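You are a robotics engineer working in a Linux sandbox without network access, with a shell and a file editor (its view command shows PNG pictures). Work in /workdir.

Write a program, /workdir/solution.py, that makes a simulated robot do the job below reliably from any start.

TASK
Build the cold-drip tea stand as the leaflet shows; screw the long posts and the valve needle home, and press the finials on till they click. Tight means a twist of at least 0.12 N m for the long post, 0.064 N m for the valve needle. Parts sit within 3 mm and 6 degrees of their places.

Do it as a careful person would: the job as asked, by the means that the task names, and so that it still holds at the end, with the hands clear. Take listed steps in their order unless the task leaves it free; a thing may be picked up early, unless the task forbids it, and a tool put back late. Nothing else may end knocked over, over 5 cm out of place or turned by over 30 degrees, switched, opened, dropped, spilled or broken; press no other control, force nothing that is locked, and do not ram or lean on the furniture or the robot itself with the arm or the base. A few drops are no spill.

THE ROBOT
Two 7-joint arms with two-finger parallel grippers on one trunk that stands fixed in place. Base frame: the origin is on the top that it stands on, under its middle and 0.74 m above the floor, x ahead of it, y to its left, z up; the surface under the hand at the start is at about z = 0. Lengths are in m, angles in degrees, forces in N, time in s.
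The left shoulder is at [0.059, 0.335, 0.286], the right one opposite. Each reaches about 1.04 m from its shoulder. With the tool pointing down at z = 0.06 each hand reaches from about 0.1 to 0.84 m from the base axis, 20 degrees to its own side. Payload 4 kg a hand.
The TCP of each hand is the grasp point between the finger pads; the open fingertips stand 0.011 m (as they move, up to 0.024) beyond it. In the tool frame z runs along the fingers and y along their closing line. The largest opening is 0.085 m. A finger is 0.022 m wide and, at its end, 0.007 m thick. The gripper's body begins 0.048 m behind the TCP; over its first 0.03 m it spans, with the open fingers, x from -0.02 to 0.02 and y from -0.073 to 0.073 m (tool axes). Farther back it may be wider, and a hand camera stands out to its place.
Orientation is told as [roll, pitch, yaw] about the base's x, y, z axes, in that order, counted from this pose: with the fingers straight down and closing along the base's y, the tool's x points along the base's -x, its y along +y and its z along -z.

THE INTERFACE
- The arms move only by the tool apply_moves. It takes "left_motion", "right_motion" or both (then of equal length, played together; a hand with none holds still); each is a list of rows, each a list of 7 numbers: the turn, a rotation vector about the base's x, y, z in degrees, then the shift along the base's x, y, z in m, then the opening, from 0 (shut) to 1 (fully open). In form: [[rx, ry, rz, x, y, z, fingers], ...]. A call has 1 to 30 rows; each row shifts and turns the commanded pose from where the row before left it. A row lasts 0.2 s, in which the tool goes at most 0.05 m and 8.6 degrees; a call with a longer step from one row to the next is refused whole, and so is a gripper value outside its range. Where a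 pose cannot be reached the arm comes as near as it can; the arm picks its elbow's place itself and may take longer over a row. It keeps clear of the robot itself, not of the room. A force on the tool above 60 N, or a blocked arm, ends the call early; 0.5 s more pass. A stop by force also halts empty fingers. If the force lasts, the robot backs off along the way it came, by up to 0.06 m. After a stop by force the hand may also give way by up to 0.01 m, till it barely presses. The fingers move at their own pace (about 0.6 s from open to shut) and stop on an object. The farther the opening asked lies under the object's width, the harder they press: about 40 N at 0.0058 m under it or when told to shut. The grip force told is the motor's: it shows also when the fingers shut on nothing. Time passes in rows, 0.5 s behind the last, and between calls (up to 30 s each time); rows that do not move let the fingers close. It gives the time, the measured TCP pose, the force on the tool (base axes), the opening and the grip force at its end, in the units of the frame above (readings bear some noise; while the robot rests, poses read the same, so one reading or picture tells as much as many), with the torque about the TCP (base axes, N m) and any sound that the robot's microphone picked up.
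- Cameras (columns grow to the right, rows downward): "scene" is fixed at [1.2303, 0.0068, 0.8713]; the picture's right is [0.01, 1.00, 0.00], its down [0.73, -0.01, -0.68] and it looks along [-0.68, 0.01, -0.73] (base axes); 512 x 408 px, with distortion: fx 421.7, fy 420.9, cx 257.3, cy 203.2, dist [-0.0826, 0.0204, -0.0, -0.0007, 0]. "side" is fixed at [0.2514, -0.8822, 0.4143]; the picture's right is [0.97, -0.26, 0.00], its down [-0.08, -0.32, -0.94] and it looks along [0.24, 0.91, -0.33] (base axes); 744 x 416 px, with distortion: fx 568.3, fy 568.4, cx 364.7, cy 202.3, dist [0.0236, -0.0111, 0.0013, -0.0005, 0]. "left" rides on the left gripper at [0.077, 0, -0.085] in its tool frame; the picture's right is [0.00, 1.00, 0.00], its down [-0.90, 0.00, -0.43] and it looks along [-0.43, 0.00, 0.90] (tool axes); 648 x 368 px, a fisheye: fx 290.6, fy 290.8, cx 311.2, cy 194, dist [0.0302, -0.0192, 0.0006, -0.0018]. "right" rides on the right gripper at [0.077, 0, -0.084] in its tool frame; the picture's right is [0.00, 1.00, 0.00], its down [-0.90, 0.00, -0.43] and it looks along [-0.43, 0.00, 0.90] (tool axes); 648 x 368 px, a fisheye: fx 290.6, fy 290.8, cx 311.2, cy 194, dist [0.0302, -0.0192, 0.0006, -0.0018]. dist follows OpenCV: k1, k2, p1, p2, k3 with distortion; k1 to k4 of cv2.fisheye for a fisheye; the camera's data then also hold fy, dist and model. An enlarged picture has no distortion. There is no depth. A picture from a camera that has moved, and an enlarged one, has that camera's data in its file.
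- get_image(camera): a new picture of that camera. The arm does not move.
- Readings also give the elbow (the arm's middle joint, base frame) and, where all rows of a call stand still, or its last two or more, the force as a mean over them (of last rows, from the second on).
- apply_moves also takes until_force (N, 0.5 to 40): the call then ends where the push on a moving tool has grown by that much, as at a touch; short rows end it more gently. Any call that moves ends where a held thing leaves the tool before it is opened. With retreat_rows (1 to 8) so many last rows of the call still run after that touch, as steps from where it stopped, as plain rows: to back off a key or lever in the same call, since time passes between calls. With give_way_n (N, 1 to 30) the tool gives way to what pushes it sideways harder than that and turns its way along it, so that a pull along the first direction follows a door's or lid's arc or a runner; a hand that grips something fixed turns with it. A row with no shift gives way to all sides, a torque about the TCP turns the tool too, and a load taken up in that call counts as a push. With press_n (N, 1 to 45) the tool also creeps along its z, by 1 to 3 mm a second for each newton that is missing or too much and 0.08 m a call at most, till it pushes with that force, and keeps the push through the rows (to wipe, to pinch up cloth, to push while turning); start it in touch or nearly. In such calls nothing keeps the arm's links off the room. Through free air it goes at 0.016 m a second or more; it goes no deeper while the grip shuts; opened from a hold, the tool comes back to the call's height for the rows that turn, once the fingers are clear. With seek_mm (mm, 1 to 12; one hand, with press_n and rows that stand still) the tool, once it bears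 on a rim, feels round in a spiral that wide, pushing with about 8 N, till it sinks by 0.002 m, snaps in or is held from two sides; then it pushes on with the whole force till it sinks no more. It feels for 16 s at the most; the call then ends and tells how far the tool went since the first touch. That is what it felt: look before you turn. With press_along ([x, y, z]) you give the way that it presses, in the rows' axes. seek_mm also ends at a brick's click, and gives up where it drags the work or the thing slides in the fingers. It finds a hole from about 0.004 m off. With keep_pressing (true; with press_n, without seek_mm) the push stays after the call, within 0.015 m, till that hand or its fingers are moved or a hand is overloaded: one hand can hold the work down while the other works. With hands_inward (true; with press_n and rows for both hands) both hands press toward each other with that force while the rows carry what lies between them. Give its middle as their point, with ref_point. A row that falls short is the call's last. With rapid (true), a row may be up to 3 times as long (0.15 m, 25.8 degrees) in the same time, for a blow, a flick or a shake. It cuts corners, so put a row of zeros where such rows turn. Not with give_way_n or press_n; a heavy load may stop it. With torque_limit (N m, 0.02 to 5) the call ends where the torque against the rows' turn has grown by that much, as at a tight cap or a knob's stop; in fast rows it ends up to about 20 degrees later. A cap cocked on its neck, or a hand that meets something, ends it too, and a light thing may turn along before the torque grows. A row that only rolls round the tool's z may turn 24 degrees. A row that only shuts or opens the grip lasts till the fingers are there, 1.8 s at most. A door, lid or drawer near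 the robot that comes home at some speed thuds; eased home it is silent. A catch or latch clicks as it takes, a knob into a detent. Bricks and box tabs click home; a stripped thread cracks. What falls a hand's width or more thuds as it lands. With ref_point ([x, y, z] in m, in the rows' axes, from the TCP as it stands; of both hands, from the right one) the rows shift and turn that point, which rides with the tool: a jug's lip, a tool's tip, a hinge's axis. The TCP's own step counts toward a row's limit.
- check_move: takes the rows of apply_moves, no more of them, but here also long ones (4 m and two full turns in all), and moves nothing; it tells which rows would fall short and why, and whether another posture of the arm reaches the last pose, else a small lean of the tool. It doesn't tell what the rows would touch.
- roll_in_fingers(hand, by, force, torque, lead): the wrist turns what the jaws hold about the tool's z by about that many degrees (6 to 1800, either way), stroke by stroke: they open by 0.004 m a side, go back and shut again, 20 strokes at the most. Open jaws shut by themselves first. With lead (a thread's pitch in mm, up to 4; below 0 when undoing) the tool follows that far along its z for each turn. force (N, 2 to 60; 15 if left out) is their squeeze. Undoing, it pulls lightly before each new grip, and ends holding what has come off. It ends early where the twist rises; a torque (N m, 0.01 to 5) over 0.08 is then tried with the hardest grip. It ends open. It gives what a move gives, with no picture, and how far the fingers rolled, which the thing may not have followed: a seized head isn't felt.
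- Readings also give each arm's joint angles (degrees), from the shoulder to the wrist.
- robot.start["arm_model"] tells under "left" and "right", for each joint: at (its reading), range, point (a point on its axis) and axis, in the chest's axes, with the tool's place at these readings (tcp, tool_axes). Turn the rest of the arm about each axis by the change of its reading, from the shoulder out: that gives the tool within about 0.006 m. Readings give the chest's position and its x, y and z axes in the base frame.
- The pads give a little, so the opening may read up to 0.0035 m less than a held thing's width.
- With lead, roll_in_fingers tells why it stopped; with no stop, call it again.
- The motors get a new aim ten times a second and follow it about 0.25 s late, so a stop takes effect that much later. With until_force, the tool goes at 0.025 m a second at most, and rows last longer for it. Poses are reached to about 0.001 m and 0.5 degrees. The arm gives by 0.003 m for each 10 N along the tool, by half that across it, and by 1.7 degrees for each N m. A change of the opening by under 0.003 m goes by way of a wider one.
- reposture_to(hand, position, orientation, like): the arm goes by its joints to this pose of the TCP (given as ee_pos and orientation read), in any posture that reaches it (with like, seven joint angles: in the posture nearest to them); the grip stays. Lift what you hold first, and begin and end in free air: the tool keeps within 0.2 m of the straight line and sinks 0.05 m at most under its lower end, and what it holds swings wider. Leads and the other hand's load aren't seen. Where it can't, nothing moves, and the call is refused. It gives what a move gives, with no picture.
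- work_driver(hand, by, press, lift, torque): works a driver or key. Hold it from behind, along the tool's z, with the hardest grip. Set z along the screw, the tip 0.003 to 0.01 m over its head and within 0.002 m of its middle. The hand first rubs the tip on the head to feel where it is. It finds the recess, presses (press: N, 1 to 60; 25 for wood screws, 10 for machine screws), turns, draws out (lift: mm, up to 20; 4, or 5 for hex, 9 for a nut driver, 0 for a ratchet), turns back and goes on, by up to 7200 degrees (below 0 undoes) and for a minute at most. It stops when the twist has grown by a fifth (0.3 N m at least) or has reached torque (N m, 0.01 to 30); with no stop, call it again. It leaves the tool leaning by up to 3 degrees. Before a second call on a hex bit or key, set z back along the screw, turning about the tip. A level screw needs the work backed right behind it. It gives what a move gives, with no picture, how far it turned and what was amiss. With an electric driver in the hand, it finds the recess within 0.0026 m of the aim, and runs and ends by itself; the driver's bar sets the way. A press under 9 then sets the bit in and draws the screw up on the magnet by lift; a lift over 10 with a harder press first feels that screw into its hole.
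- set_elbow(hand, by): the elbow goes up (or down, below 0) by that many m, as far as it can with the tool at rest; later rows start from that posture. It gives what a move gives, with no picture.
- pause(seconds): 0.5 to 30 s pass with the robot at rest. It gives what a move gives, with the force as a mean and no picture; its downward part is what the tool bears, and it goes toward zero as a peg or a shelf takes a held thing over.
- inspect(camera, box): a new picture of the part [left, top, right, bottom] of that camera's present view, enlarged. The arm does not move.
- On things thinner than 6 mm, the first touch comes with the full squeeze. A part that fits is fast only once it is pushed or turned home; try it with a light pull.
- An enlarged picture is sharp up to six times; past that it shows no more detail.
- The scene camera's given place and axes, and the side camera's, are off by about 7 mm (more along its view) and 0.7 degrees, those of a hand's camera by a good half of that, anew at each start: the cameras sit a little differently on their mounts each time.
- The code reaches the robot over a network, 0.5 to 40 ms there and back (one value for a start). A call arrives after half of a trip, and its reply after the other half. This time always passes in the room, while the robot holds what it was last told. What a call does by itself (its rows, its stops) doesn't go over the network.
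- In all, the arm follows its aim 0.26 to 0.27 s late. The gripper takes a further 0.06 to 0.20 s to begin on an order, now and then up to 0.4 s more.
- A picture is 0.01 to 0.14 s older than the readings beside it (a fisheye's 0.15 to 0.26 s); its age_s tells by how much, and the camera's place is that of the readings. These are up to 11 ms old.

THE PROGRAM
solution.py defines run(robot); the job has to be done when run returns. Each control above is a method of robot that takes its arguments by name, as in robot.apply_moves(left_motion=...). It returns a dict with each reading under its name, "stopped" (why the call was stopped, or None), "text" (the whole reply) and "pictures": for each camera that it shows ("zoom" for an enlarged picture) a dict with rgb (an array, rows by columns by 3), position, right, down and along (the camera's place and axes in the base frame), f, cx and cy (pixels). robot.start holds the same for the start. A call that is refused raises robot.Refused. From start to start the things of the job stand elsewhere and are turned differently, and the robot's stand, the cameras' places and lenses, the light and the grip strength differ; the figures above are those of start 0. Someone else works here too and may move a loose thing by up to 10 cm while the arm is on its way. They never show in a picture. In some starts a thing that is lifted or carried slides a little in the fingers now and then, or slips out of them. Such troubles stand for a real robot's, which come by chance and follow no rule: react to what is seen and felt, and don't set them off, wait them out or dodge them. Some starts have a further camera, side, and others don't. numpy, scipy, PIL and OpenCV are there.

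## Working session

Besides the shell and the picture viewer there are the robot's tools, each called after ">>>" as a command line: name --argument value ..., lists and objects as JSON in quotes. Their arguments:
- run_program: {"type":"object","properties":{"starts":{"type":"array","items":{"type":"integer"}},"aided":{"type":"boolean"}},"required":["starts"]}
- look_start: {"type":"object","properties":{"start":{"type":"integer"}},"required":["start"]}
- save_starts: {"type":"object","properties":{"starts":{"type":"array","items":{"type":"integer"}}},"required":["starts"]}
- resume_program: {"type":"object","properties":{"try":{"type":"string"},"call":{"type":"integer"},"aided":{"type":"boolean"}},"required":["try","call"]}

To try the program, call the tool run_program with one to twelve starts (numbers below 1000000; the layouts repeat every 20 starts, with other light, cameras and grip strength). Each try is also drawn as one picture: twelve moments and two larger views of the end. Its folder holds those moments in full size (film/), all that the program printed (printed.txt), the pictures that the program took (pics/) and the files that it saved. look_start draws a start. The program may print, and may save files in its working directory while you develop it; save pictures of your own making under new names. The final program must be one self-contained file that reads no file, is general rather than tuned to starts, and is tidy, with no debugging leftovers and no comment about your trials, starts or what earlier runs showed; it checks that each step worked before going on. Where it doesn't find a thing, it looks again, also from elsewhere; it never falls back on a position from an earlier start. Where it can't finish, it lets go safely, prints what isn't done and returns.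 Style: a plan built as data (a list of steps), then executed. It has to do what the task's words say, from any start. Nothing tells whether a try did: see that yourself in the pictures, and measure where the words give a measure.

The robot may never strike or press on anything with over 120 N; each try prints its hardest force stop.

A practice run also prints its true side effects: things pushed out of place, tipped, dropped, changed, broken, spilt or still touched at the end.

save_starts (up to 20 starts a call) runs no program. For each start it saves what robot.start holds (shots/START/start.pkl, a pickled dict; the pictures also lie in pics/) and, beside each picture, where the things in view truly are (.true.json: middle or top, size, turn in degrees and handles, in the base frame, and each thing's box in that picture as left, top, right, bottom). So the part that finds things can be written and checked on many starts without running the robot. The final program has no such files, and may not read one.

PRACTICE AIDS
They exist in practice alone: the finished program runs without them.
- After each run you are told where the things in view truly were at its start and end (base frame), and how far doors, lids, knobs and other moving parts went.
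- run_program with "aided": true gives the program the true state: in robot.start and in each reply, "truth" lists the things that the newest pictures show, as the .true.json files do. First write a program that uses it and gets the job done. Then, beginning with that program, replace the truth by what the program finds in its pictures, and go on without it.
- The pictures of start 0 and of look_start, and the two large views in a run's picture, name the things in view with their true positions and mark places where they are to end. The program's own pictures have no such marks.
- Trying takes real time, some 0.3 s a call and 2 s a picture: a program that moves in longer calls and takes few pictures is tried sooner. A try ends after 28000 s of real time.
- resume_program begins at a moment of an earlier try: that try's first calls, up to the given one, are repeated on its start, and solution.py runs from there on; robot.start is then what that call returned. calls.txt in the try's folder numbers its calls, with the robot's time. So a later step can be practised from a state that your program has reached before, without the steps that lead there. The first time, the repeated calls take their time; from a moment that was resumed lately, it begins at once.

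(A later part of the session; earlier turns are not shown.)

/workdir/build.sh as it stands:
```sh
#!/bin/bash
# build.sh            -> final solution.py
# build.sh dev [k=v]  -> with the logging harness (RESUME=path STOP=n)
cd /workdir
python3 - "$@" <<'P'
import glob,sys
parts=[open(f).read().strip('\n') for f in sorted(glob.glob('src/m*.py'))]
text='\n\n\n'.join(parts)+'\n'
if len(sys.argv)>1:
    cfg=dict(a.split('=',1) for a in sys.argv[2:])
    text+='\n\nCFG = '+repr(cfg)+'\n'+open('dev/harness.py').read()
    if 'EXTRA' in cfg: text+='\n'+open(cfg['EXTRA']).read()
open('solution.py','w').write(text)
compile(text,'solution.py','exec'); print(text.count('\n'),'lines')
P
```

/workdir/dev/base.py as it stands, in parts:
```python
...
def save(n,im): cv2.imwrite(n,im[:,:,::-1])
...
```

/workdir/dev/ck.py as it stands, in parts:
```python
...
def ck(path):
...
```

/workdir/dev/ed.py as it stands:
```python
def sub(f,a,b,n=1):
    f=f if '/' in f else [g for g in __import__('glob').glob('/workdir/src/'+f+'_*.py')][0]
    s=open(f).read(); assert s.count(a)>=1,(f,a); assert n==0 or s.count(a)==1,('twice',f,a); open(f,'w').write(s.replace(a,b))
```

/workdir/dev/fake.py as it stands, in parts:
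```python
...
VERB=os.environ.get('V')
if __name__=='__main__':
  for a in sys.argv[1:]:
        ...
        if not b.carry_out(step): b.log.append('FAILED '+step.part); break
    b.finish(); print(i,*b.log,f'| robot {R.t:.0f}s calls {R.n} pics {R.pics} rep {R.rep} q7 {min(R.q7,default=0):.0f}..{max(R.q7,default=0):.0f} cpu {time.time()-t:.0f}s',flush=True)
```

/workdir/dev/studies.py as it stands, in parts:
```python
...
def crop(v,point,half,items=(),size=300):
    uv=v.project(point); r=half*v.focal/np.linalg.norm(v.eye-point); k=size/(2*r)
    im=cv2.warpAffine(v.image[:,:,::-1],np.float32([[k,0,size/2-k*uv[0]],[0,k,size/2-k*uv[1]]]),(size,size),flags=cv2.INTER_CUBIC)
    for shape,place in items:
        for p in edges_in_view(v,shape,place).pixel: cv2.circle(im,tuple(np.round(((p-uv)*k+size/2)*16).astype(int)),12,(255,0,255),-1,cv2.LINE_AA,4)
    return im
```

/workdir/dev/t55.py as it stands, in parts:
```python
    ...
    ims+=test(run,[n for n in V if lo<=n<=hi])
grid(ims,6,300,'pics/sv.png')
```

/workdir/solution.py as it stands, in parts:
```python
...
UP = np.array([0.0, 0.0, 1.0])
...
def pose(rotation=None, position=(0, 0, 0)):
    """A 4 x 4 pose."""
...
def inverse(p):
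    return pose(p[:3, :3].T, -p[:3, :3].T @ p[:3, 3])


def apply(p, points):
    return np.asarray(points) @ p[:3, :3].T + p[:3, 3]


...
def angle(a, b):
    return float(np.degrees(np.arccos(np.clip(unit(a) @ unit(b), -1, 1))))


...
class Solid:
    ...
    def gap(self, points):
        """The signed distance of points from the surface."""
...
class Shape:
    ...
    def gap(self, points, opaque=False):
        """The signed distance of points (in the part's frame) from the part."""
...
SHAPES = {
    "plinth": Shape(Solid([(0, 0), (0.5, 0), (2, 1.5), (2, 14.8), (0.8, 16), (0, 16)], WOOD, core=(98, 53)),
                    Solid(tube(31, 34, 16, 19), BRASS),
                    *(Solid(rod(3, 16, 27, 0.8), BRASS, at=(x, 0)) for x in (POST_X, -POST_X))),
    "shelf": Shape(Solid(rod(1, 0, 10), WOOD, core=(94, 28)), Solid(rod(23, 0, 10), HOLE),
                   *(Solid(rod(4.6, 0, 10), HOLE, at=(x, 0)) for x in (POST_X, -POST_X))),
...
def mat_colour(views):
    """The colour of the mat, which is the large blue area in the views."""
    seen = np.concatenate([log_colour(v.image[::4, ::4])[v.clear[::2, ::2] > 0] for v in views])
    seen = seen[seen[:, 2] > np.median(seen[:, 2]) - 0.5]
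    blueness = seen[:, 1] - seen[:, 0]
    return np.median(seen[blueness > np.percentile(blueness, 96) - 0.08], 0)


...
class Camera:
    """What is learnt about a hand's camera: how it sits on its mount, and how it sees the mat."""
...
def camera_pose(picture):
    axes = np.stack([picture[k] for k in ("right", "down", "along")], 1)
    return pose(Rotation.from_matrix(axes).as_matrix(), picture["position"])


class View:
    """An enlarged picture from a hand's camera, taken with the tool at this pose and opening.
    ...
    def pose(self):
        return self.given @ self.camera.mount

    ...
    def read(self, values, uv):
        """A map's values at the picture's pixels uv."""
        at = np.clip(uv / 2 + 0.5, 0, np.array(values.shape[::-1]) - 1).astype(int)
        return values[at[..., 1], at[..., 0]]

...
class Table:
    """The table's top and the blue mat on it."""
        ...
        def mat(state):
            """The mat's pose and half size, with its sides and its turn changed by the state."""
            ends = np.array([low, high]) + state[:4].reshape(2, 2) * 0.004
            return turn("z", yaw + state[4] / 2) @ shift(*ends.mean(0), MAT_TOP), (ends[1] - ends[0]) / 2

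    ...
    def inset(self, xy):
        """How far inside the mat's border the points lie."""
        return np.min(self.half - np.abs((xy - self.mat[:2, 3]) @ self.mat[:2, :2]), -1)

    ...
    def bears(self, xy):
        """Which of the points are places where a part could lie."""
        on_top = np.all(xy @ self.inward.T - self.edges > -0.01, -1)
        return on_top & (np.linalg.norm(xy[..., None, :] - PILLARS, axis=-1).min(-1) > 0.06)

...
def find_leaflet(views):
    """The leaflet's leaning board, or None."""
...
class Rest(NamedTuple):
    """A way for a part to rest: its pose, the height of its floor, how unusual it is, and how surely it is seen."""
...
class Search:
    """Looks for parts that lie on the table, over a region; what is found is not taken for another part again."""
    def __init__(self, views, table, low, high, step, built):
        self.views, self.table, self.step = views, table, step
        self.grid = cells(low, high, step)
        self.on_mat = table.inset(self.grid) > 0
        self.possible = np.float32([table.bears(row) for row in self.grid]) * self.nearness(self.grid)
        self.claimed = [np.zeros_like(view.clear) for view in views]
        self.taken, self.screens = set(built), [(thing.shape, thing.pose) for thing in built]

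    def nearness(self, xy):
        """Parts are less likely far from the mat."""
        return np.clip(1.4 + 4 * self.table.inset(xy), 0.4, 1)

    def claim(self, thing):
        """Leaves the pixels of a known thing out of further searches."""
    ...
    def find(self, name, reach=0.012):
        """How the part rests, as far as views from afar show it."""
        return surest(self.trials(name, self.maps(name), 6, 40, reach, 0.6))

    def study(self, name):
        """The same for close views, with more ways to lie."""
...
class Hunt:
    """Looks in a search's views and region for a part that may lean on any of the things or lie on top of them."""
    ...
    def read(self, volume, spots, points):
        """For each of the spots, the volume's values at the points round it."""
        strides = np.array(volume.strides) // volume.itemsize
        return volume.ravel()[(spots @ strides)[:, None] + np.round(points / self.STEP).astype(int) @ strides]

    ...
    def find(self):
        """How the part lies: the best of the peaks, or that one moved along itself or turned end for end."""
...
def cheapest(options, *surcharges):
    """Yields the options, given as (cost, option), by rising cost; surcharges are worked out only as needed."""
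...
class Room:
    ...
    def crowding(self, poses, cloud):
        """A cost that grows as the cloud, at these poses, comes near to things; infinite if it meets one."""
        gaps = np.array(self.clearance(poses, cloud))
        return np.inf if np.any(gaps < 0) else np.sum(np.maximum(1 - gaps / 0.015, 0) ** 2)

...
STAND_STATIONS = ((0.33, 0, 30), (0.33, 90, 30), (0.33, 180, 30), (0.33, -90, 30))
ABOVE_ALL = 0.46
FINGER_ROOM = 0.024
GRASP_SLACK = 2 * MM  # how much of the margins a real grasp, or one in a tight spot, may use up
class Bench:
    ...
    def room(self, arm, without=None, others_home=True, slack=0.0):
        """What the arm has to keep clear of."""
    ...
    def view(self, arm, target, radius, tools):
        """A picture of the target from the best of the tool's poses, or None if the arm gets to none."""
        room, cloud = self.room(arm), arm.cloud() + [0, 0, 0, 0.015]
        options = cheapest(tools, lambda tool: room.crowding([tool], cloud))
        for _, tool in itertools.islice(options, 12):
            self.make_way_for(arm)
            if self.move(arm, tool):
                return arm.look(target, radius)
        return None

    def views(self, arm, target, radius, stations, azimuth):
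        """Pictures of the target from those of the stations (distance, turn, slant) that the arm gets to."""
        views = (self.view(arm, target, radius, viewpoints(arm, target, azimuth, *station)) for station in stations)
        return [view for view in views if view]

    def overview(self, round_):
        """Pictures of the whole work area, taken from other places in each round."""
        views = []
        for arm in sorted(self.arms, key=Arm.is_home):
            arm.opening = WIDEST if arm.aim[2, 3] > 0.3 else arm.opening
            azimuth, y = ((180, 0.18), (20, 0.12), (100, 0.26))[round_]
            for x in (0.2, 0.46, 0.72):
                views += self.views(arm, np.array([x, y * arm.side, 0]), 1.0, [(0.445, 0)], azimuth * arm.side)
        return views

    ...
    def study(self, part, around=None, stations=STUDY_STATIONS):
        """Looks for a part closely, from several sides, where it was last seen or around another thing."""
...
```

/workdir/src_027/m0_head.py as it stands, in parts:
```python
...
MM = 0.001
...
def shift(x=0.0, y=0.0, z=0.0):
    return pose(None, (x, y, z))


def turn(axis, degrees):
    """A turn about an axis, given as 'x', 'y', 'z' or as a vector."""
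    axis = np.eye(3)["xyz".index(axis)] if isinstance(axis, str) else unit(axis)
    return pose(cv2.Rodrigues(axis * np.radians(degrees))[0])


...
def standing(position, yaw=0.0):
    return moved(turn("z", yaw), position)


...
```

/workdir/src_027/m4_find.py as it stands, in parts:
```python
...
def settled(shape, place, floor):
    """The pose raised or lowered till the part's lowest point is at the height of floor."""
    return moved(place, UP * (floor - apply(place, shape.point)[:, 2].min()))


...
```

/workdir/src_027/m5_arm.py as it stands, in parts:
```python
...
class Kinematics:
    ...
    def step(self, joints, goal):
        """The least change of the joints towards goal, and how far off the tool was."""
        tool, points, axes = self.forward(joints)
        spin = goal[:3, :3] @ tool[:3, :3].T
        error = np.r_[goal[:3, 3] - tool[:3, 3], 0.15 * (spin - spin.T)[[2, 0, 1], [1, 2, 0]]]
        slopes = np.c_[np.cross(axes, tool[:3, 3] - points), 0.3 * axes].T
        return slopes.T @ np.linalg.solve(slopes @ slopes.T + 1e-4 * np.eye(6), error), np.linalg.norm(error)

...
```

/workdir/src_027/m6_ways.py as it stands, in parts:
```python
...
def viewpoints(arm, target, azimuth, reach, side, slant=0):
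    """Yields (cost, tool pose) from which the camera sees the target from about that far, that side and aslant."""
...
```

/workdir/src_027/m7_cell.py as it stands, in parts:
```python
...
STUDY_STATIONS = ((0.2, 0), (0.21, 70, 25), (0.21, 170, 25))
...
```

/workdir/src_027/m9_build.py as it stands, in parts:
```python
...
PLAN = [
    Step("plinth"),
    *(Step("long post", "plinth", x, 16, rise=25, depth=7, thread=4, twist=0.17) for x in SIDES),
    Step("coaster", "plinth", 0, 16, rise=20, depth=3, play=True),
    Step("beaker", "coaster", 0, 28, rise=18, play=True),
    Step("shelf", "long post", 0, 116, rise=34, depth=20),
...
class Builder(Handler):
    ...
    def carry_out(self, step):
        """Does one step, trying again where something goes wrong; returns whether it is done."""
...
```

View /workdir/runs/027_start315/film.png

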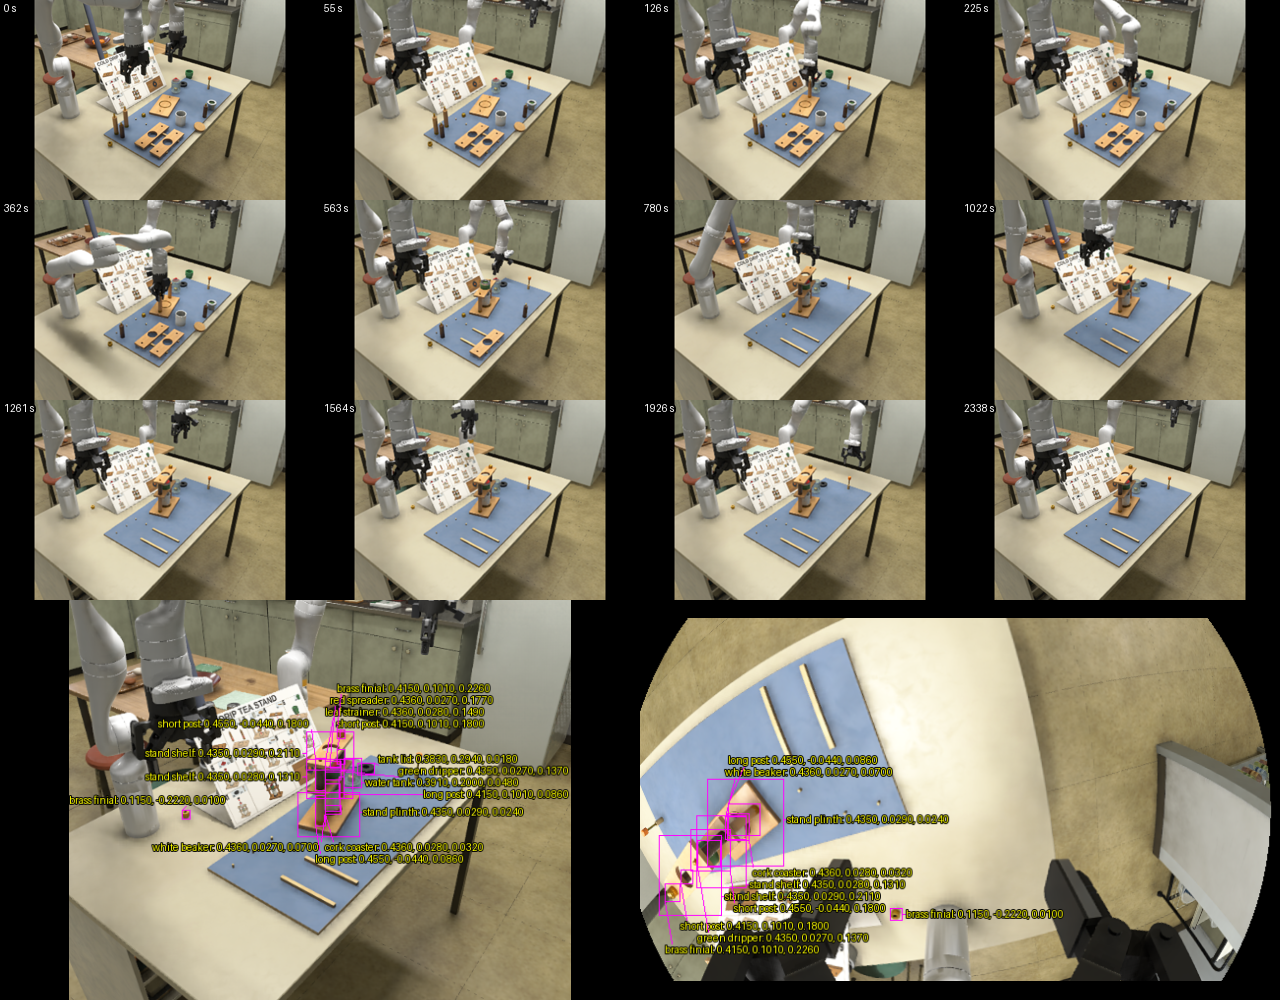

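```bash
cd /workdir; ls runs/027_start315/pics | sort -n | tail -3; cat runs/027_start315/pics/$(ls runs/027_start315/pics | sort -n | grep json | tail -1); echo; python3 - <<'E'
import json,glob,numpy as np
fs=sorted(glob.glob('runs/027_start315/pics/*_zoom.json'),key=lambda f:int(f.split('/')[-1].split('_')[0]))
for f in fs:
    n=int(f.split('/')[-1].split('_')[0])
    if 430<n<760:
        d=json.load(open(f)); p=np.array(d['position']); a=np.array(d['along']); hit=p-a*p[2]/a[2]
        print(n,p.round(2),hit[:2].round(2),round(d['f']),end=' | ')
E
echo; grep -n "class View" -A62 src/m3_vision.py; grep -n "class Camera" -A14 src/m3_vision.py; grep -n "def camera_pose" -A5 src/*.py; grep -n "def mat_colour" -A10 src/m3_vision.py
```

```text
1698_zoom.png
1702_zoom.json
1702_zoom.png
{"position": [0.4346, 0.2896, 0.2327], "right": [-0.5315, 0.8471, -0.0009], "down": [0.54, 0.3396, 0.7702], "along": [0.6527, 0.4089, -0.6378], "f": 687.1, "cx": 325.2, "cy": 580.3, "age_s": 0.225}
431 [ 0.49 -0.03  0.31] [ 0.35 -0.07] 324 | 439 [ 0.49 -0.03  0.38] [ 0.31 -0.09] 399 | 444 [ 0.62 -0.29  0.19] [ 0.62 -0.2 ] 425 | 453 [ 0.24 -0.18  0.51] [-0.01 -0.18] 324 | 456 [ 0.5  -0.18  0.44] [ 0.28 -0.18] 324 | 459 [ 0.64 -0.21  0.44] [ 0.56 -0.18] 324 | 464 [0.24 0.18 0.45] [0.02 0.18] 324 | 467 [0.5  0.18 0.45] [0.28 0.18] 324 | 470 [0.64 0.21 0.44] [0.56 0.18] 324 | 473 [ 0.59 -0.17  0.23] [ 0.52 -0.22] 398 | 476 [ 0.6  -0.07  0.18] [ 0.54 -0.36] 417 | 481 [ 0.46 -0.19  0.2 ] [ 0.7  -0.23] 419 | 487 [ 0.58 -0.29  0.19] [ 0.58 -0.2 ] 424 | 494 [ 0.44 -0.01  0.34] [0.4  0.15] 324 | 503 [ 0.45 -0.01  0.38] [0.39 0.16] 406 | 506 [ 0.35 -0.19  0.27] [ 0.37 -0.02] 1399 | 509 [ 0.43 -0.18  0.22] [ 0.32 -0.11] 1155 | 512 [ 0.3  -0.04  0.2 ] [ 0.41 -0.2 ] 1174 | 515 [ 0.42 -0.18  0.19] [ 0.39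 -0.1 ] 1524 | 522 [0.43 0.07 0.35] [0.35 0.21] 324 | 531 [0.43 0.07 0.39] [0.34 0.23] 401 | 534 [ 0.43 -0.4   0.21] [ 0.38 -0.32] 1112 | 537 [ 0.53 -0.35  0.18] [ 0.31 -0.39] 1159 | 540 [ 0.37 -0.26  0.19] [ 0.45 -0.47] 1167 | 543 [ 0.41 -0.39  0.21] [ 0.41 -0.32] 1450 | 551 [ 0.42 -0.2   0.08] [0.3  0.01] 324 | 560 [ 0.4  -0.14  0.22] [ 0.32 -0.08] 1106 | 563 [ 0.45 -0.12  0.22] [ 0.29 -0.13] 1159 | 566 [ 0.29 -0.03  0.2 ] [ 0.41 -0.21] 1168 | 570 [ 0.41 -0.19  0.19] [ 0.37 -0.11] 1527 | 580 [ 0.24 -0.18  0.45] [ 0.03 -0.18] 324 | 583 [ 0.5  -0.18  0.44] [ 0.29 -0.18] 324 | 586 [ 0.64 -0.21  0.44] [ 0.56 -0.18] 324 | 591 [0.24 0.18 0.44] [0.02 0.18] 324 | 594 [0.5  0.18 0.44] [0.28 0.18] 324 | 597 [0.64 0.21 0.44] [0.55 0.18] 324 | 600 [0.16 0.11 0.44] [0.36 0.18] 324 | 603 [0.42 0.11 0.44] [0.62 0.18] 324 | 606 [0.57 0.14 0.42] [0.91 0.19] 324 | 613 [ 0.16 -0.11  0.44] [ 0.36 -0.18] 324 | 616 [ 0.43 -0.11  0.44] [ 0.62 -0.18] 324 | 619 [ 0.58 -0.14  0.42] [ 0.9  -0.18] 324 | 622 [ 0.31 -0.17  0.42] [ 0.16 -0.45] 324 | 625 [ 0.46 -0.22  0.45] [ 0.43 -0.43] 324 | 628 [ 0.61 -0.24  0.43] [ 0.69 -0.43] 324 | 634 [0.31 0.17 0.42] [0.16 0.45] 324 | 637 [0.47 0.22 0.44] [0.43 0.43] 324 | 640 [0.61 0.24 0.43] [0.69 0.43] 324 | 643 [0.24 0.18 0.45] [0.02 0.18] 324 | 646 [0.5  0.18 0.45] [0.28 0.18] 324 | 649 [0.65 0.21 0.44] [0.56 0.18] 324 | 654 [ 0.24 -0.18  0.51] [-0.   -0.18] 324 | 658 [ 0.5  -0.18  0.44] [ 0.29 -0.18] 324 | 661 [ 0.64 -0.21  0.44] [ 0.56 -0.18] 324 | 664 [ 0.17 -0.11  0.44] [ 0.36 -0.18] 324 | 667 [ 0.43 -0.11  0.44] [ 0.62 -0.18] 324 | 670 [ 0.58 -0.14  0.42] [ 0.91 -0.18] 324 | 675 [0.17 0.11 0.45] [0.36 0.18] 324 | 678 [0.42 0.11 0.44] [0.62 0.18] 324 | 681 [0.58 0.14 0.42] [0.91 0.19] 324 | 684 [0.31 0.17 0.43] [0.16 0.45] 324 | 687 [0.47 0.22 0.44] [0.43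 0.43] 324 | 690 [0.61 0.24 0.43] [0.69 0.43] 324 | 696 [ 0.31 -0.17  0.42] [ 0.16 -0.45] 324 | 699 [ 0.47 -0.22  0.44] [ 0.43 -0.43] 324 | 702 [ 0.61 -0.24  0.43] [ 0.69 -0.42] 324 | 706 [ 0.16 -0.1   0.34] [ 0.08 -0.38] 1367 | 709 [ 0.24 -0.3   0.34] [ 0.02 -0.07] 1356 | 712 [ 0.32 -0.09  0.43] [ 0.01 -0.18] 324 | 715 [ 0.5  -0.18  0.44] [ 0.29 -0.18] 324 | 718 [ 0.64 -0.21  0.44] [ 0.56 -0.18] 324 | 723 [0.24 0.18 0.5 ] [-0.    0.18] 324 | 726 [0.5  0.18 0.44] [0.28 0.18] 324 | 729 [0.65 0.21 0.44] [0.56 0.18] 324 | 732 [0.17 0.11 0.45] [0.36 0.18] 324 | 735 [0.43 0.11 0.44] [0.62 0.18] 324 | 738 [0.58 0.14 0.42] [0.9  0.18] 324 | 743 [ 0.17 -0.11  0.44] [ 0.37 -0.18] 324 | 746 [ 0.43 -0.11  0.44] [ 0.62 -0.18] 324 | 750 [ 0.58 -0.14  0.42] [ 0.91 -0.18] 324 | 753 [ 0.31 -0.17  0.43] [ 0.16 -0.45] 324 | 756 [ 0.47 -0.22  0.45] [ 0.43 -0.43] 324 | 759 [ 0.61 -0.23  0.43] [ 0.69 -0.42] 324 | 
51:class View:
52-    """An enlarged picture from a hand's camera, taken with the tool at this pose and opening.
53-
54-    Maps of what its pixels show have half its size.
55-    """
56-
57-    def __init__(self, picture, camera, tool, width):
58-        self.camera, self.tool, self.width = camera, tool, width
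59-        self.focal, self.centre = picture["f"], np.array([picture["cx"], picture["cy"]])
60-        self.given = camera_pose(picture)
61-        self.image = cv2.GaussianBlur(np.ascontiguousarray(picture["rgb"], np.uint8), (0, 0), 0.8)
62-        self.mask_hand()
63-
64-    @property
65-    def pose(self):
66-        return self.given @ self.camera.mount
67-
68-    @property
69-    def eye(self):
70-        return self.pose[:3, 3]
71-
72-    def mask_hand(self):
73-        """Marks the pixels that show the room, rather than the picture's border or the hand."""
74-        self.clear = np.zeros(self.image[::2, ::2].shape[:2], np.uint8)
75-        self.clear[2:-2, 2:-2] = 1
76-        for block in hand_blocks(self.width)[:7]:
77-            self.paint(self.clear, apply(self.tool, block), 0, int(self.focal / 100) + 1)
78-
79-    def paint(self, mask, points, value, border):
80-        """Fills the outline of the points in a map."""
81-        hull = cv2.convexHull(np.round(np.clip(self.project(points) / 2, -3000, 3000)).astype(np.int32))
82-        cv2.fillConvexPoly(mask, hull, value)
83-        cv2.polylines(mask, [hull], True, value, border)
84-
85-    def project(self, points, camera=None):
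86-        """Where points of the base frame lie in the picture."""
87-        p = apply(inverse(self.pose if camera is None else camera), points)
88-        return p[..., :2] / np.maximum(p[..., 2:], 0.01) * self.focal + self.centre
89-
90-    def read(self, values, uv):
91-        """A map's values at the picture's pixels uv."""
92-        at = np.clip(uv / 2 + 0.5, 0, np.array(values.shape[::-1]) - 1).astype(int)
93-        return values[at[..., 1], at[..., 0]]
94-
95-    def lay_flat(self, values, grid, z):
96-        """A map's values at the points of a grid at the height z."""
97-        corner, step = grid[0, 0], grid[1, 1] - grid[0, 0]
98-        plane = np.array([[0, step[0], corner[0]], [step[1], 0, corner[1]], [0, 0, z], [0, 0, 1]])
99-        lens = np.array([[self.focal, 0, self.centre[0]], [0, self.focal, self.centre[1]], [0, 0, 2]])
100-        return cv2.warpPerspective(values, lens @ inverse(self.pose)[:3] @ plane, grid.shape[1::-1],
101-                                   flags=cv2.INTER_NEAREST | cv2.WARP_INVERSE_MAP)
102-
103-    @cached_property
104-    def colours(self):
105-        """For each of the COLOURS, a map of how likely each pixel shows it (0 to 255)."""
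106-        seen = log_colour(cv2.pyrDown(np.float32(self.image))) - np.float32(self.camera.mat_colour)
107-        odds = {name: np.exp(-0.5 * np.sum(((seen - np.float32(mean)) / np.float32(spread)) ** 2, -1))
108-                / np.sqrt(np.prod(spread), dtype=np.float32) for name, (mean, spread) in COLOURS.items()}
109-        total = sum(odds.values()) + 0.2
110-        return {name: cv2.GaussianBlur(np.uint8(255 * value / total), (3, 3), 0.5) for name, value in odds.items()}
111-
112-    def likeness(self, colours):
113-        return sum(np.float32(self.colours[name]) for name in colours) * self.clear / 255
39:class Camera:
40-    """What is learnt about a hand's camera: how it sits on its mount, and how it sees the mat."""
41-    mount: np.ndarray = field(default_factory=lambda: np.eye(4))
42-    mat_colour: np.ndarray = None
43-    sightings: list = field(default_factory=list)  # views of the plinth, with its pose in them
44-
45-
46-def camera_pose(picture):
47-    axes = np.stack([picture[k] for k in ("right", "down", "along")], 1)
48-    return pose(Rotation.from_matrix(axes).as_matrix(), picture["position"])
49-
50-
51-class View:
52-    """An enlarged picture from a hand's camera, taken with the tool at this pose and opening.
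53-
src/m3_vision.py:46:def camera_pose(picture):
src/m3_vision.py-47-    axes = np.stack([picture[k] for k in ("right", "down", "along")], 1)
src/m3_vision.py-48-    return pose(Rotation.from_matrix(axes).as_matrix(), picture["position"])
src/m3_vision.py-49-
src/m3_vision.py-50-
src/m3_vision.py-51-class View:
30:def mat_colour(views):
31-    """The colour of the mat, which is the large blue area in the views."""
32-    seen = np.concatenate([log_colour(v.image[::4, ::4])[v.clear[::2, ::2] > 0] for v in views])
33-    seen = seen[seen[:, 2] > np.median(seen[:, 2]) - 0.5]
34-    blueness = seen[:, 1] - seen[:, 0]
35-    return np.median(seen[blueness > np.percentile(blueness, 96) - 0.08], 0)
36-
37-
38-@dataclass
39-class Camera:
40-    """What is learnt about a hand's camera: how it sits on its mount, and how it sees the mat."""
```

```bash
cd /workdir; cat > dev/t60.py <<'E'
import json,glob,sys,time
exec(open('/workdir/solution.py').read())
from PIL import Image
R='runs/027_start315/pics/'
LENS=pose(Rotation.from_matrix(np.array([[0,1,0],[-.903,0,-.43],[-.43,0,.903]]).T).as_matrix(),[.077,0,-.085])
cams={1:Camera(),-1:Camera()}
def load(n,side):
    d=json.load(open(f'{R}{n:03d}_zoom.json')); d={k:(np.array(v) if isinstance(v,list) else v) for k,v in d.items()}
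    d['rgb']=np.array(Image.open(f'{R}{n:03d}_zoom.png').convert('RGB'))
    v=View(d,cams[side],camera_pose(d)@inverse(LENS),.085); v.n=n; return v
ns=sorted(int(f.split('/')[-1].split('_')[0]) for f in glob.glob(R+'*_zoom.json'))
info={n:json.load(open(f'{R}{n:03d}_zoom.json')) for n in ns}
first=[load(n,1 if info[n]['position'][1]>0 else -1) for n in ns[:6]]
for c in cams.values(): c.mat_colour=mat_colour([v for v in first if v.camera is c])
table,leaflet=Table(first),find_leaflet(first)
true=np.array([.115,-.222,.01])
def search(views,low,high,step,known=()):
    s=Search(views,table,low,high,step,[]); s.claim(leaflet); return s
if __name__=='__main__':
    print('inset',table.inset(true[:2]),'bears',table.bears(true[:2]))
    close=[n for n in ns if n>640 and info[n]['f']>600]; print(close)
    groups=[]
    for n in close:
        if groups and n-groups[-1][-1]<8: groups[-1].append(n)
        else: groups.append([n])
    for g in groups[:int(sys.argv[1])]:
        vs=[load(n,-1) for n in g]; t=time.time()
        s=search(vs,true[:2]-.04,true[:2]+.04,.002); r=s.study('finial'); near=s.nearness(true[:2])
        h=Hunt(s,'finial',[*table.things,*s.taken]).find() if len(vs)>1 else Rest()
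        f=lambda r:'none' if r.place is None else f"s{r.score:.2f} T{angle(r.place[:3,2],UP):.0f} at {apply(r.place,SHAPES['finial'].middle).round(3)}"
        print(g,[round(float(np.linalg.norm(v.eye-true)),2) for v in vs],f'nearness {near:.2f} | study',f(r),'| hunt',f(h),f'{time.time()-t:.0f}s',flush=True)
    ims=[cv2.resize(load(n,-1).image,(400,400)) for g in groups[:4] for n in g][:8]
    ims+=[ims[0]*0]*(8-len(ims)); Image.fromarray(np.vstack([np.hstack(ims[:4]),np.hstack(ims[4:])])).save('pics/sv.png')
E
time OMP_NUM_THREADS=1 timeout 200 python3 dev/t60.py 4
```

```text
inset -0.2167633804660325 bears True
[706, 709, 773, 776, 779, 867, 870, 918, 921, 925, 948, 951, 996, 1000, 1255, 1258, 1262, 1326, 1329, 1393, 1396, 1399, 1466, 1469, 1474, 1541, 1544, 1548, 1572, 1575, 1621, 1624, 1628, 1695, 1698, 1702]
[706, 709] [0.35, 0.36] nearness 0.53 | study s0.16 T180 at [ 0.112 -0.221  0.01 ] | hunt s0.28 T16 at [ 0.107 -0.218  0.005] 3s
[773, 776, 779] [0.73, 0.8, 0.84] nearness 0.53 | study none | hunt none 0s
[867, 870] [0.35, 0.36] nearness 0.53 | study s0.18 T163 at [ 0.112 -0.227  0.01 ] | hunt s0.28 T13 at [ 0.113 -0.227  0.009] 4s
[918, 921, 925] [0.78, 0.85, 0.64] nearness 0.53 | study none | hunt none 0s
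real	0m13.221s
user	0m12.418s
sys	0m0.187s
```

View /workdir/pics/sv.png

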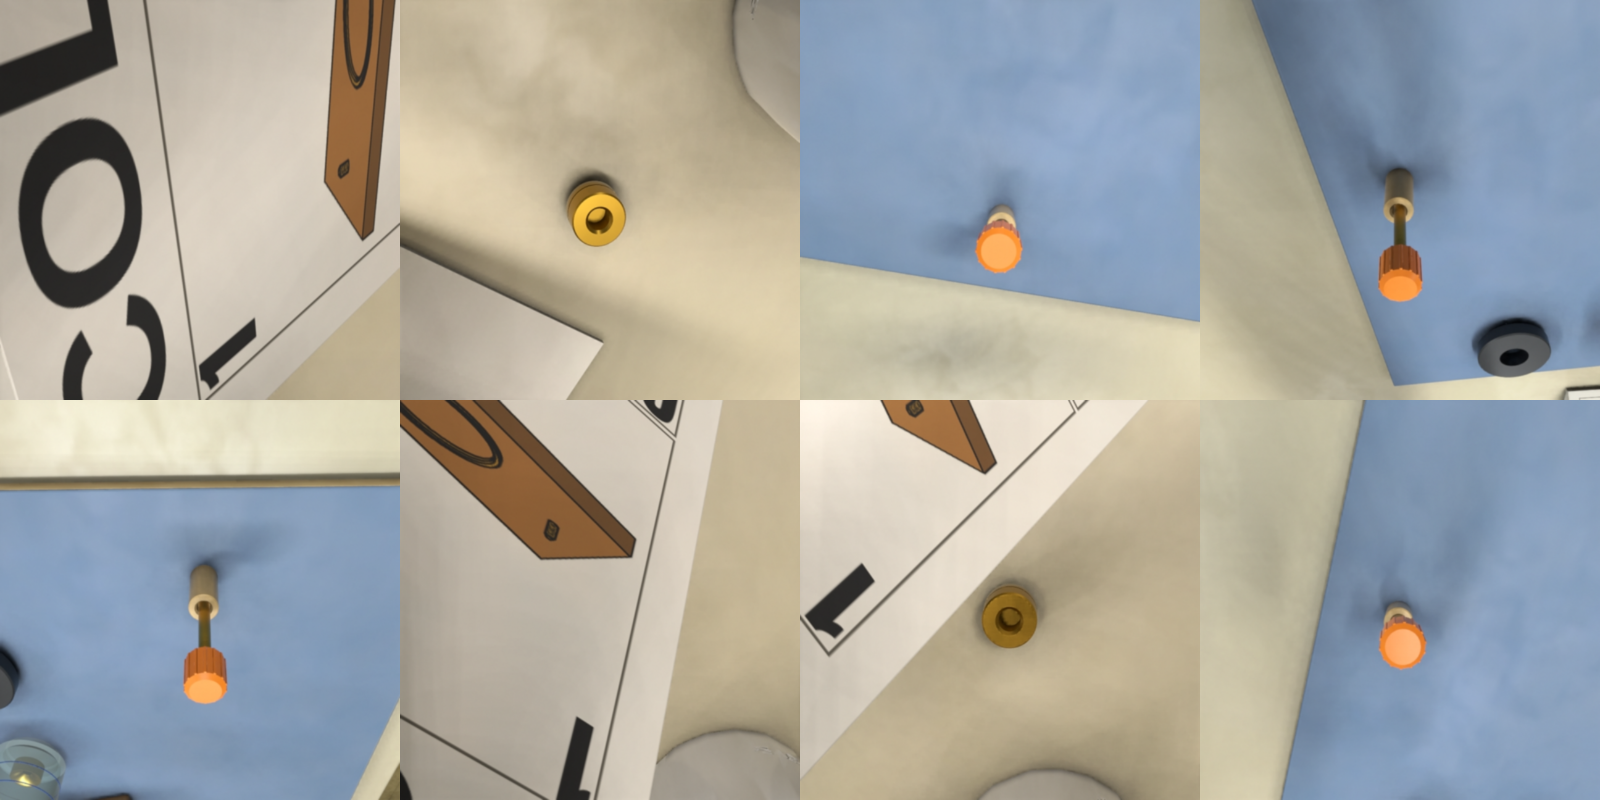

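```bash
cd /workdir; cp solution.py final_027.py; python3 - <<'E'
exec(open('/workdir/dev/ed.py').read())
sub('m4','''        self.on_mat = table.inset(self.grid) > 0
        self.possible''','''        self.on_mat, self.nearest = table.inset(self.grid) > 0, min(table.inset(self.grid).max(), 0)
        self.possible''')
sub('m4','''        """Parts are less likely far from the mat."""
        return np.clip(1.4 + 4 * self.table.inset(xy), 0.4, 1)''','''        """Within the region, parts are less likely where it is farther from the mat."""
        return np.clip(1.4 + 4 * (self.table.inset(xy) - self.nearest), 0.4, 1)''')
sub('m7','''        options = cheapest(tools, lambda tool: room.crowding([tool], cloud))
        for _, tool in itertools.islice(options, 12):''','''
        def hidden(tool):
            """Whether the leaflet would stand in the way of a close view."""
            sight = np.linspace(target, (tool @ arm.lens_pose)[:3, 3], 100)[10:]
            return radius < WIDE_VIEW and self.leaflet.shape.gap(apply(inverse(self.leaflet.pose), sight)).min() < 0

        options = cheapest(tools, lambda tool: np.inf if hidden(tool) else room.crowding([tool], cloud))
        for _, tool in itertools.islice(options, 12):''')
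sub('m7','''                views += self.views(arm, np.array([x, y * arm.side, 0]), 1.0, [(0.445, 0)], azimuth * arm.side)''','''                views += self.views(arm, np.array([x, y * arm.side, 0]), WIDE_VIEW, [(0.445, 0)], azimuth * arm.side)''')
sub('m7','''ABOVE_ALL = 0.46
''','''WIDE_VIEW = 1.0
ABOVE_ALL = 0.46
''')
E
awk 'length>120' src/*.py; ./build.sh; cp solution.py /tmp/new_final.py
cat > dev/t61.py <<'E'
import sys; exec(open('/workdir/dev/t60.py').read().split("if __name__")[0])
for g in ([709],[870],[709,870],[]):
    vs=[load(n,-1) for n in g]
    s=search(vs,true[:2]-.04,true[:2]+.04,.002); r=s.study('finial')
    h=Hunt(s,'finial',[*table.things,*s.taken]).find() if len(vs)>1 else Rest()
    f=lambda r:'none' if r.place is None else f"s{r.score:.2f} T{angle(r.place[:3,2],UP):.0f} at {apply(r.place,SHAPES['finial'].middle).round(3)}"
    print(g,'study',f(r),'| hunt',f(h),flush=True)
for n in (706,709,867,870):
    sight=np.linspace(true,load(n,-1).eye,100)[10:]; print(n,leaflet.shape.gap(apply(inverse(leaflet.pose),sight)).min().round(4))
E
OMP_NUM_THREADS=1 timeout 100 python3 dev/t61.py; ./build.sh dev; ls -d runs/02[0-5]_start*/ck13* | awk -F'start|/' '$3%20==15'; cat dev/ck.py; grep -n "def view\b\|def study\|def views" -A8 dev/fake.py | head -60
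```

```text
2570 lines
[709] study s0.79 T180 at [ 0.112 -0.221  0.01 ] | hunt none
[870] study s0.88 T0 at [ 0.113 -0.227  0.01 ] | hunt none
[709, 870] study s0.66 T164 at [ 0.113 -0.227  0.01 ] | hunt s0.69 T173 at [ 0.115 -0.224  0.019]
[] study none | hunt none
706 -0.0013
709 0.0766
867 -0.0013
870 0.0041
2718 lines
runs/021_start195/ck13_413.pkl
# load a checkpoint offline: b = ck('runs/X/ckNN_n.pkl')
exec(open('/workdir/dev/fake.py').read().split("if __name__")[0])
def ck(path):
    class L(pickle.Unpickler):
        def persistent_load(s,i): return None if i[0] in('view','robot') else globals()[i[1]] if i[0]=='class' else SHAPES[i[1]]
    d=L(open(path,'rb')).load(); i=int(path.split('start')[1].split('/')[0])%20
    R=Fake(i); b=Dry(R,i); b.__dict__.update(d); b.log=['']
    if not hasattr(b.table,'mat'): b.table.mat=b.table.top
    for a in b.arms:
        a.robot=R; R.K[a.hand]=a.model; R.q[a.hand]=a.joints.copy(); R.cmd[a.hand]=a.aim.copy()
    return b
def explain(room,model,joints,start,goal,cloud,then=(),n=12):
    cruise = CRUISE - min(np.min(cloud[:, :3] @ p[2, :3]) for p in (start, goal))
    ends = [min(room.clearance([p], cloud), default=room.FAR) - 2 * MM for p in (start, goal)]
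    print('  route',np.degrees(joints).round(),start[:3,3],start[:3,2],'->',goal[:3,3],goal[:3,2],'ends',np.round(ends,4))
    for k,(spin,path) in enumerate(itertools.islice(ways(start,goal,cruise),n)):
        post=model.trace(joints,[*path,*then])
        if post is None:
            m=max(j for j in range(len(path)+len(then)) if model.trace(joints,[*path,*then][:j]) is not None)
            print('   ',k,round(spin),'stuck',m,'of',len(path),'+',len(then),np.degrees(([joints]+model.trace(joints,[*path,*then][:m]))[-1]).round()); continue
        points = np.array([apply(p, cloud[:, :3]) for p in [start,*path]]); safe=.015
        for end, gap in zip((points[0], points[-1]), ends): safe = np.minimum(safe, gap + 0.2 * np.linalg.norm(points - end, axis=2))
        bones = np.array([model.bones(j) for j in post[::2] + post[-1:]]); out=[]
        for th in room.things:
            rr=Room([th]); g=[x for _,x in rr.gaps(points,cloud[:,3]+safe)]; gb=[x for _,x in rr.gaps(bones,.055,extra=.04)]
            if g and g[0]<0: out.append(f'{th.name} {g[0]*1000:.1f}')
            if gb and gb[0]<0: out.append(f'bone:{th.name} {gb[0]*1000:.1f}')
        print('   ',k,round(spin),out)
def watch(limit=2,n=12):
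    _r=Room.route; cnt=[0]
    def route(s,model,joints,start,goal,cloud,then=(),accept=None):
        r=_r(s,model,joints,start,goal,cloud,then,accept)
        if not r:
            explain(s,model,joints,start,goal,cloud,then,n); cnt[0]+=1
            if cnt[0]>=limit: sys.exit()
        return r
    Room.route=route
63:            def study(_,*a,**k): return Rest(s.studying.pose,score=.9)
64-        return S()
65:    def study(s,part,*a): s.studying=part; super().study(part,*a)
66-    def measure_load(s,arm,view): pass
67-    def measure_seat(s,job,view,place): return moved(s.built[0].pose@job.step.seat,UP*job.step.thread*MM*(job.stage<FAST))
68-    def take_stock(s,*a): raise RuntimeError('stock')
69-    def take_hold(s,arm,part,grasp):
70-        c=min(s.room(arm,without=part).clearance(column(grasp.tool,STANDOFF),tool_cloud(grasp.opening)),default=.02)
71-        r=super().take_hold(arm,part,grasp)
72-        s.log.append(f"{part.name[:5]}:{arm.hand[0].upper()}{grasp.tilt or ''}"+('' if grasp.opening-part.width>.012 or grasp.opening==WIDEST else 'n')+('' if r else '?'))
73-        if VERB: print(part.name,arm.hand,grasp.tilt,'held',(grasp.held[:3,3]*1000).round(1),'clear',round(c*1000,1),np.degrees(arm.joints).round())
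```

```bash
cd /workdir; cat > dev/t62.py <<'E'
exec(open('/workdir/dev/ck.py').read())
for tilt in (180,):
    b=ck('runs/021_start195/ck13_413.pkl'); b.done=PLAN[:len(b.done)]; step=PLAN[len(b.done)]; b.leaflet.margin=4*MM
    part=[p for p in b.loose if p.name=='finial'][0]
    part.pose=settled(part.shape,standing([.115,-.222,0])@turn('y',tilt)@shift(*-part.shape.middle),0); part.known,part.score=True,.7
    for arm in b.arms:
        n=0
        for st in STUDY_STATIONS:
            v=b.view(arm,part.middle,.06,viewpoints(arm,part.middle,arm.azimuth,*st)); 
            print(arm.hand,st,bool(v),(arm.aim@arm.lens_pose)[:3,3].round(2),flush=True)
    ATTEMPTS=2; t=time.time(); print(step.part,f'T{part.tilt:.0f}',b.carry_out(step),*b.log,f'{time.time()-t:.0f}s',flush=True)
E
(OMP_NUM_THREADS=1 timeout 110 python3 dev/t62.py > /tmp/f1.txt 2>&1 & OMP_NUM_THREADS=1 timeout 110 python3 dev/fake.py 1 8 > /tmp/f2.txt 2>&1; wait); cut -c1-330 /tmp/f1.txt /tmp/f2.txt
```

```text
left (0.2, 0) False [0.54 0.48 0.48]
left (0.21, 70, 25) True [ 0.21 -0.14  0.35]
left (0.21, 170, 25) False [ 0.21 -0.14  0.35]
right (0.2, 0) False [ 0.54 -0.48  0.48]
right (0.21, 70, 25) True [ 0.19 -0.15  0.36]
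right (0.21, 170, 25) False [ 0.19 -0.15  0.36]
finial: no hand can take it
finial: no hand can take it
finial T180 False  (study 2) 46s
1 views 6 c3 c3 c3 c3 long :L long :L coast:R<4/5> beake:R<5/6> shelf:R<1/5> dripp:L10<1/1> strai:L sprea:L short:L short:R-60 (down T0) short:R<2/2> shelf:L finia:R60 (down T0) finia:L-10 finia:R<8/9> tank:L20 needl:L20 needl:L lid:L20 | robot 812s calls 360 pics 84 rep 3 q7 -103..97 cpu 59s
8 views 6 c3 c3 c3 c3 long :R long :L coast:L<5/6> beake:L<6/7> shelf:R dripp:L strai:L sprea:L-10 short:L short:L-10 shelf:R<4/5> finia:R finia:L-30 tank:L needl:L lid:L<5/7> | robot 721s calls 323 pics 72 rep 5 q7 -105..97 cpu 17s
```

View /workdir/runs/027_start310/film.png

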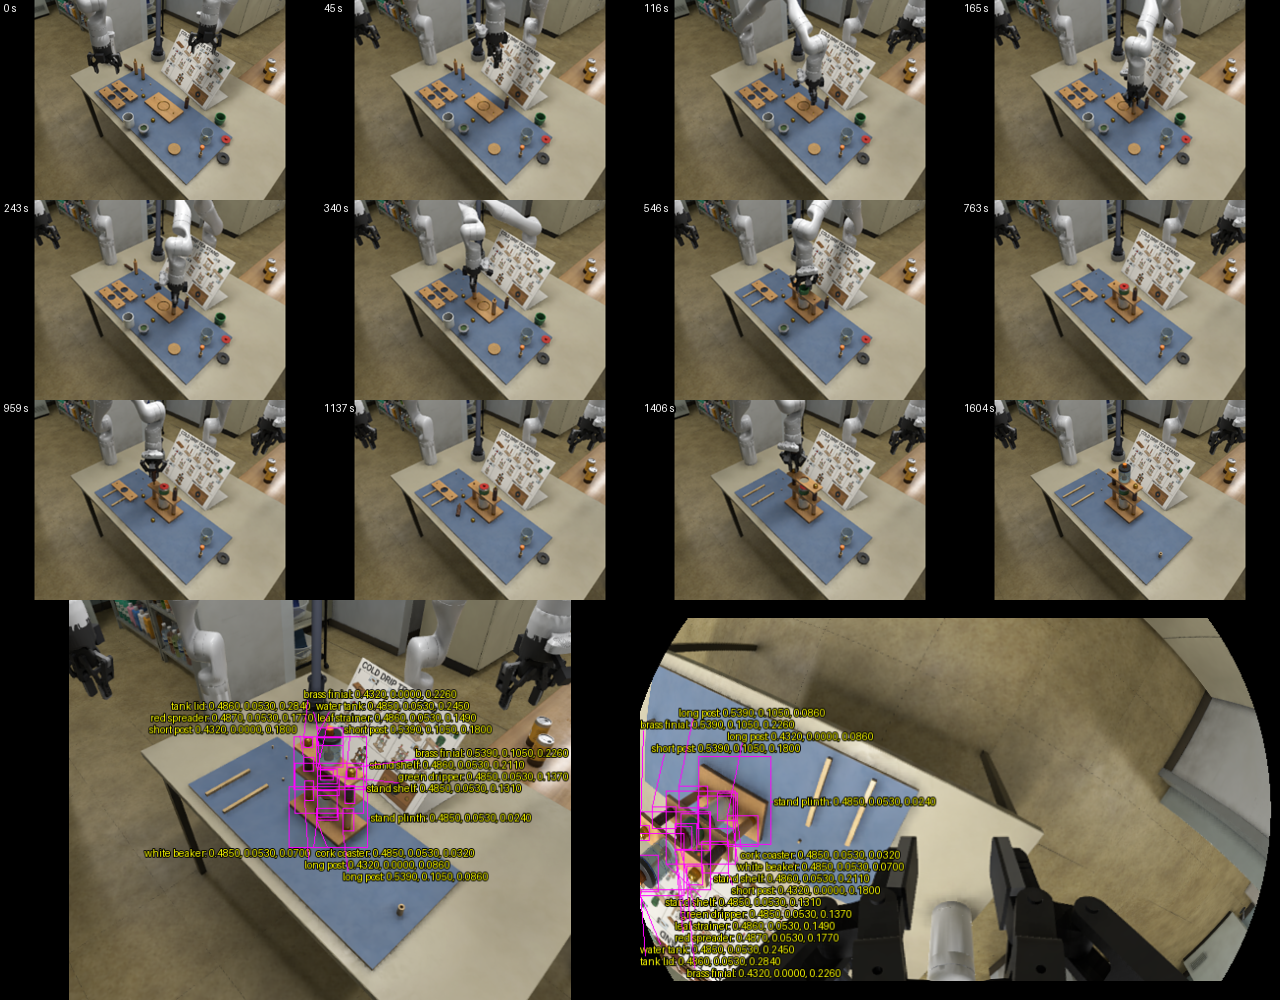

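```bash
cd /workdir; cp -r src src_028_untried; rm -r src; cp -r src_027 src; ./build.sh; md5sum solution.py final_027.py runs/027_start310/solution.py; awk 'length>120' solution.py | wc -l; python3 - <<'E'
import glob
from PIL import Image, ImageDraw
S=[304,305,306,307,308,309,310,311,312,318,319]
W=Image.new('RGB',(6*300,2*600))
for i,s in enumerate(S):
    fs=sorted(glob.glob(f'runs/027_start{s}/pics/*_zoom.png'),key=lambda f:int(f.split('/')[-1].split('_')[0]))
    a=Image.open(fs[-1]).convert('RGB'); a.thumbnail((300,300))
    f=sorted(glob.glob(f'runs/027_start{s}/film/*.png'))[-1]; b=Image.open(f).convert('RGB'); w,h=b.size
    b=b.crop((w*.3,h*.15,w*.72,h*.68)).resize((300,300),Image.LANCZOS)
    x,y=(i%6)*300,(i//6)*600; W.paste(a,(x,y)); W.paste(b,(x,y+300)); ImageDraw.Draw(W).text((x+4,y+4),str(s),fill=(255,255,0))
W.save('pics/ends.png')
E
```

```text
2563 lines
5d3de3e28db7c38667886f694ef446f8  solution.py
5d3de3e28db7c38667886f694ef446f8  final_027.py
5d3de3e28db7c38667886f694ef446f8  runs/027_start310/solution.py
0
```

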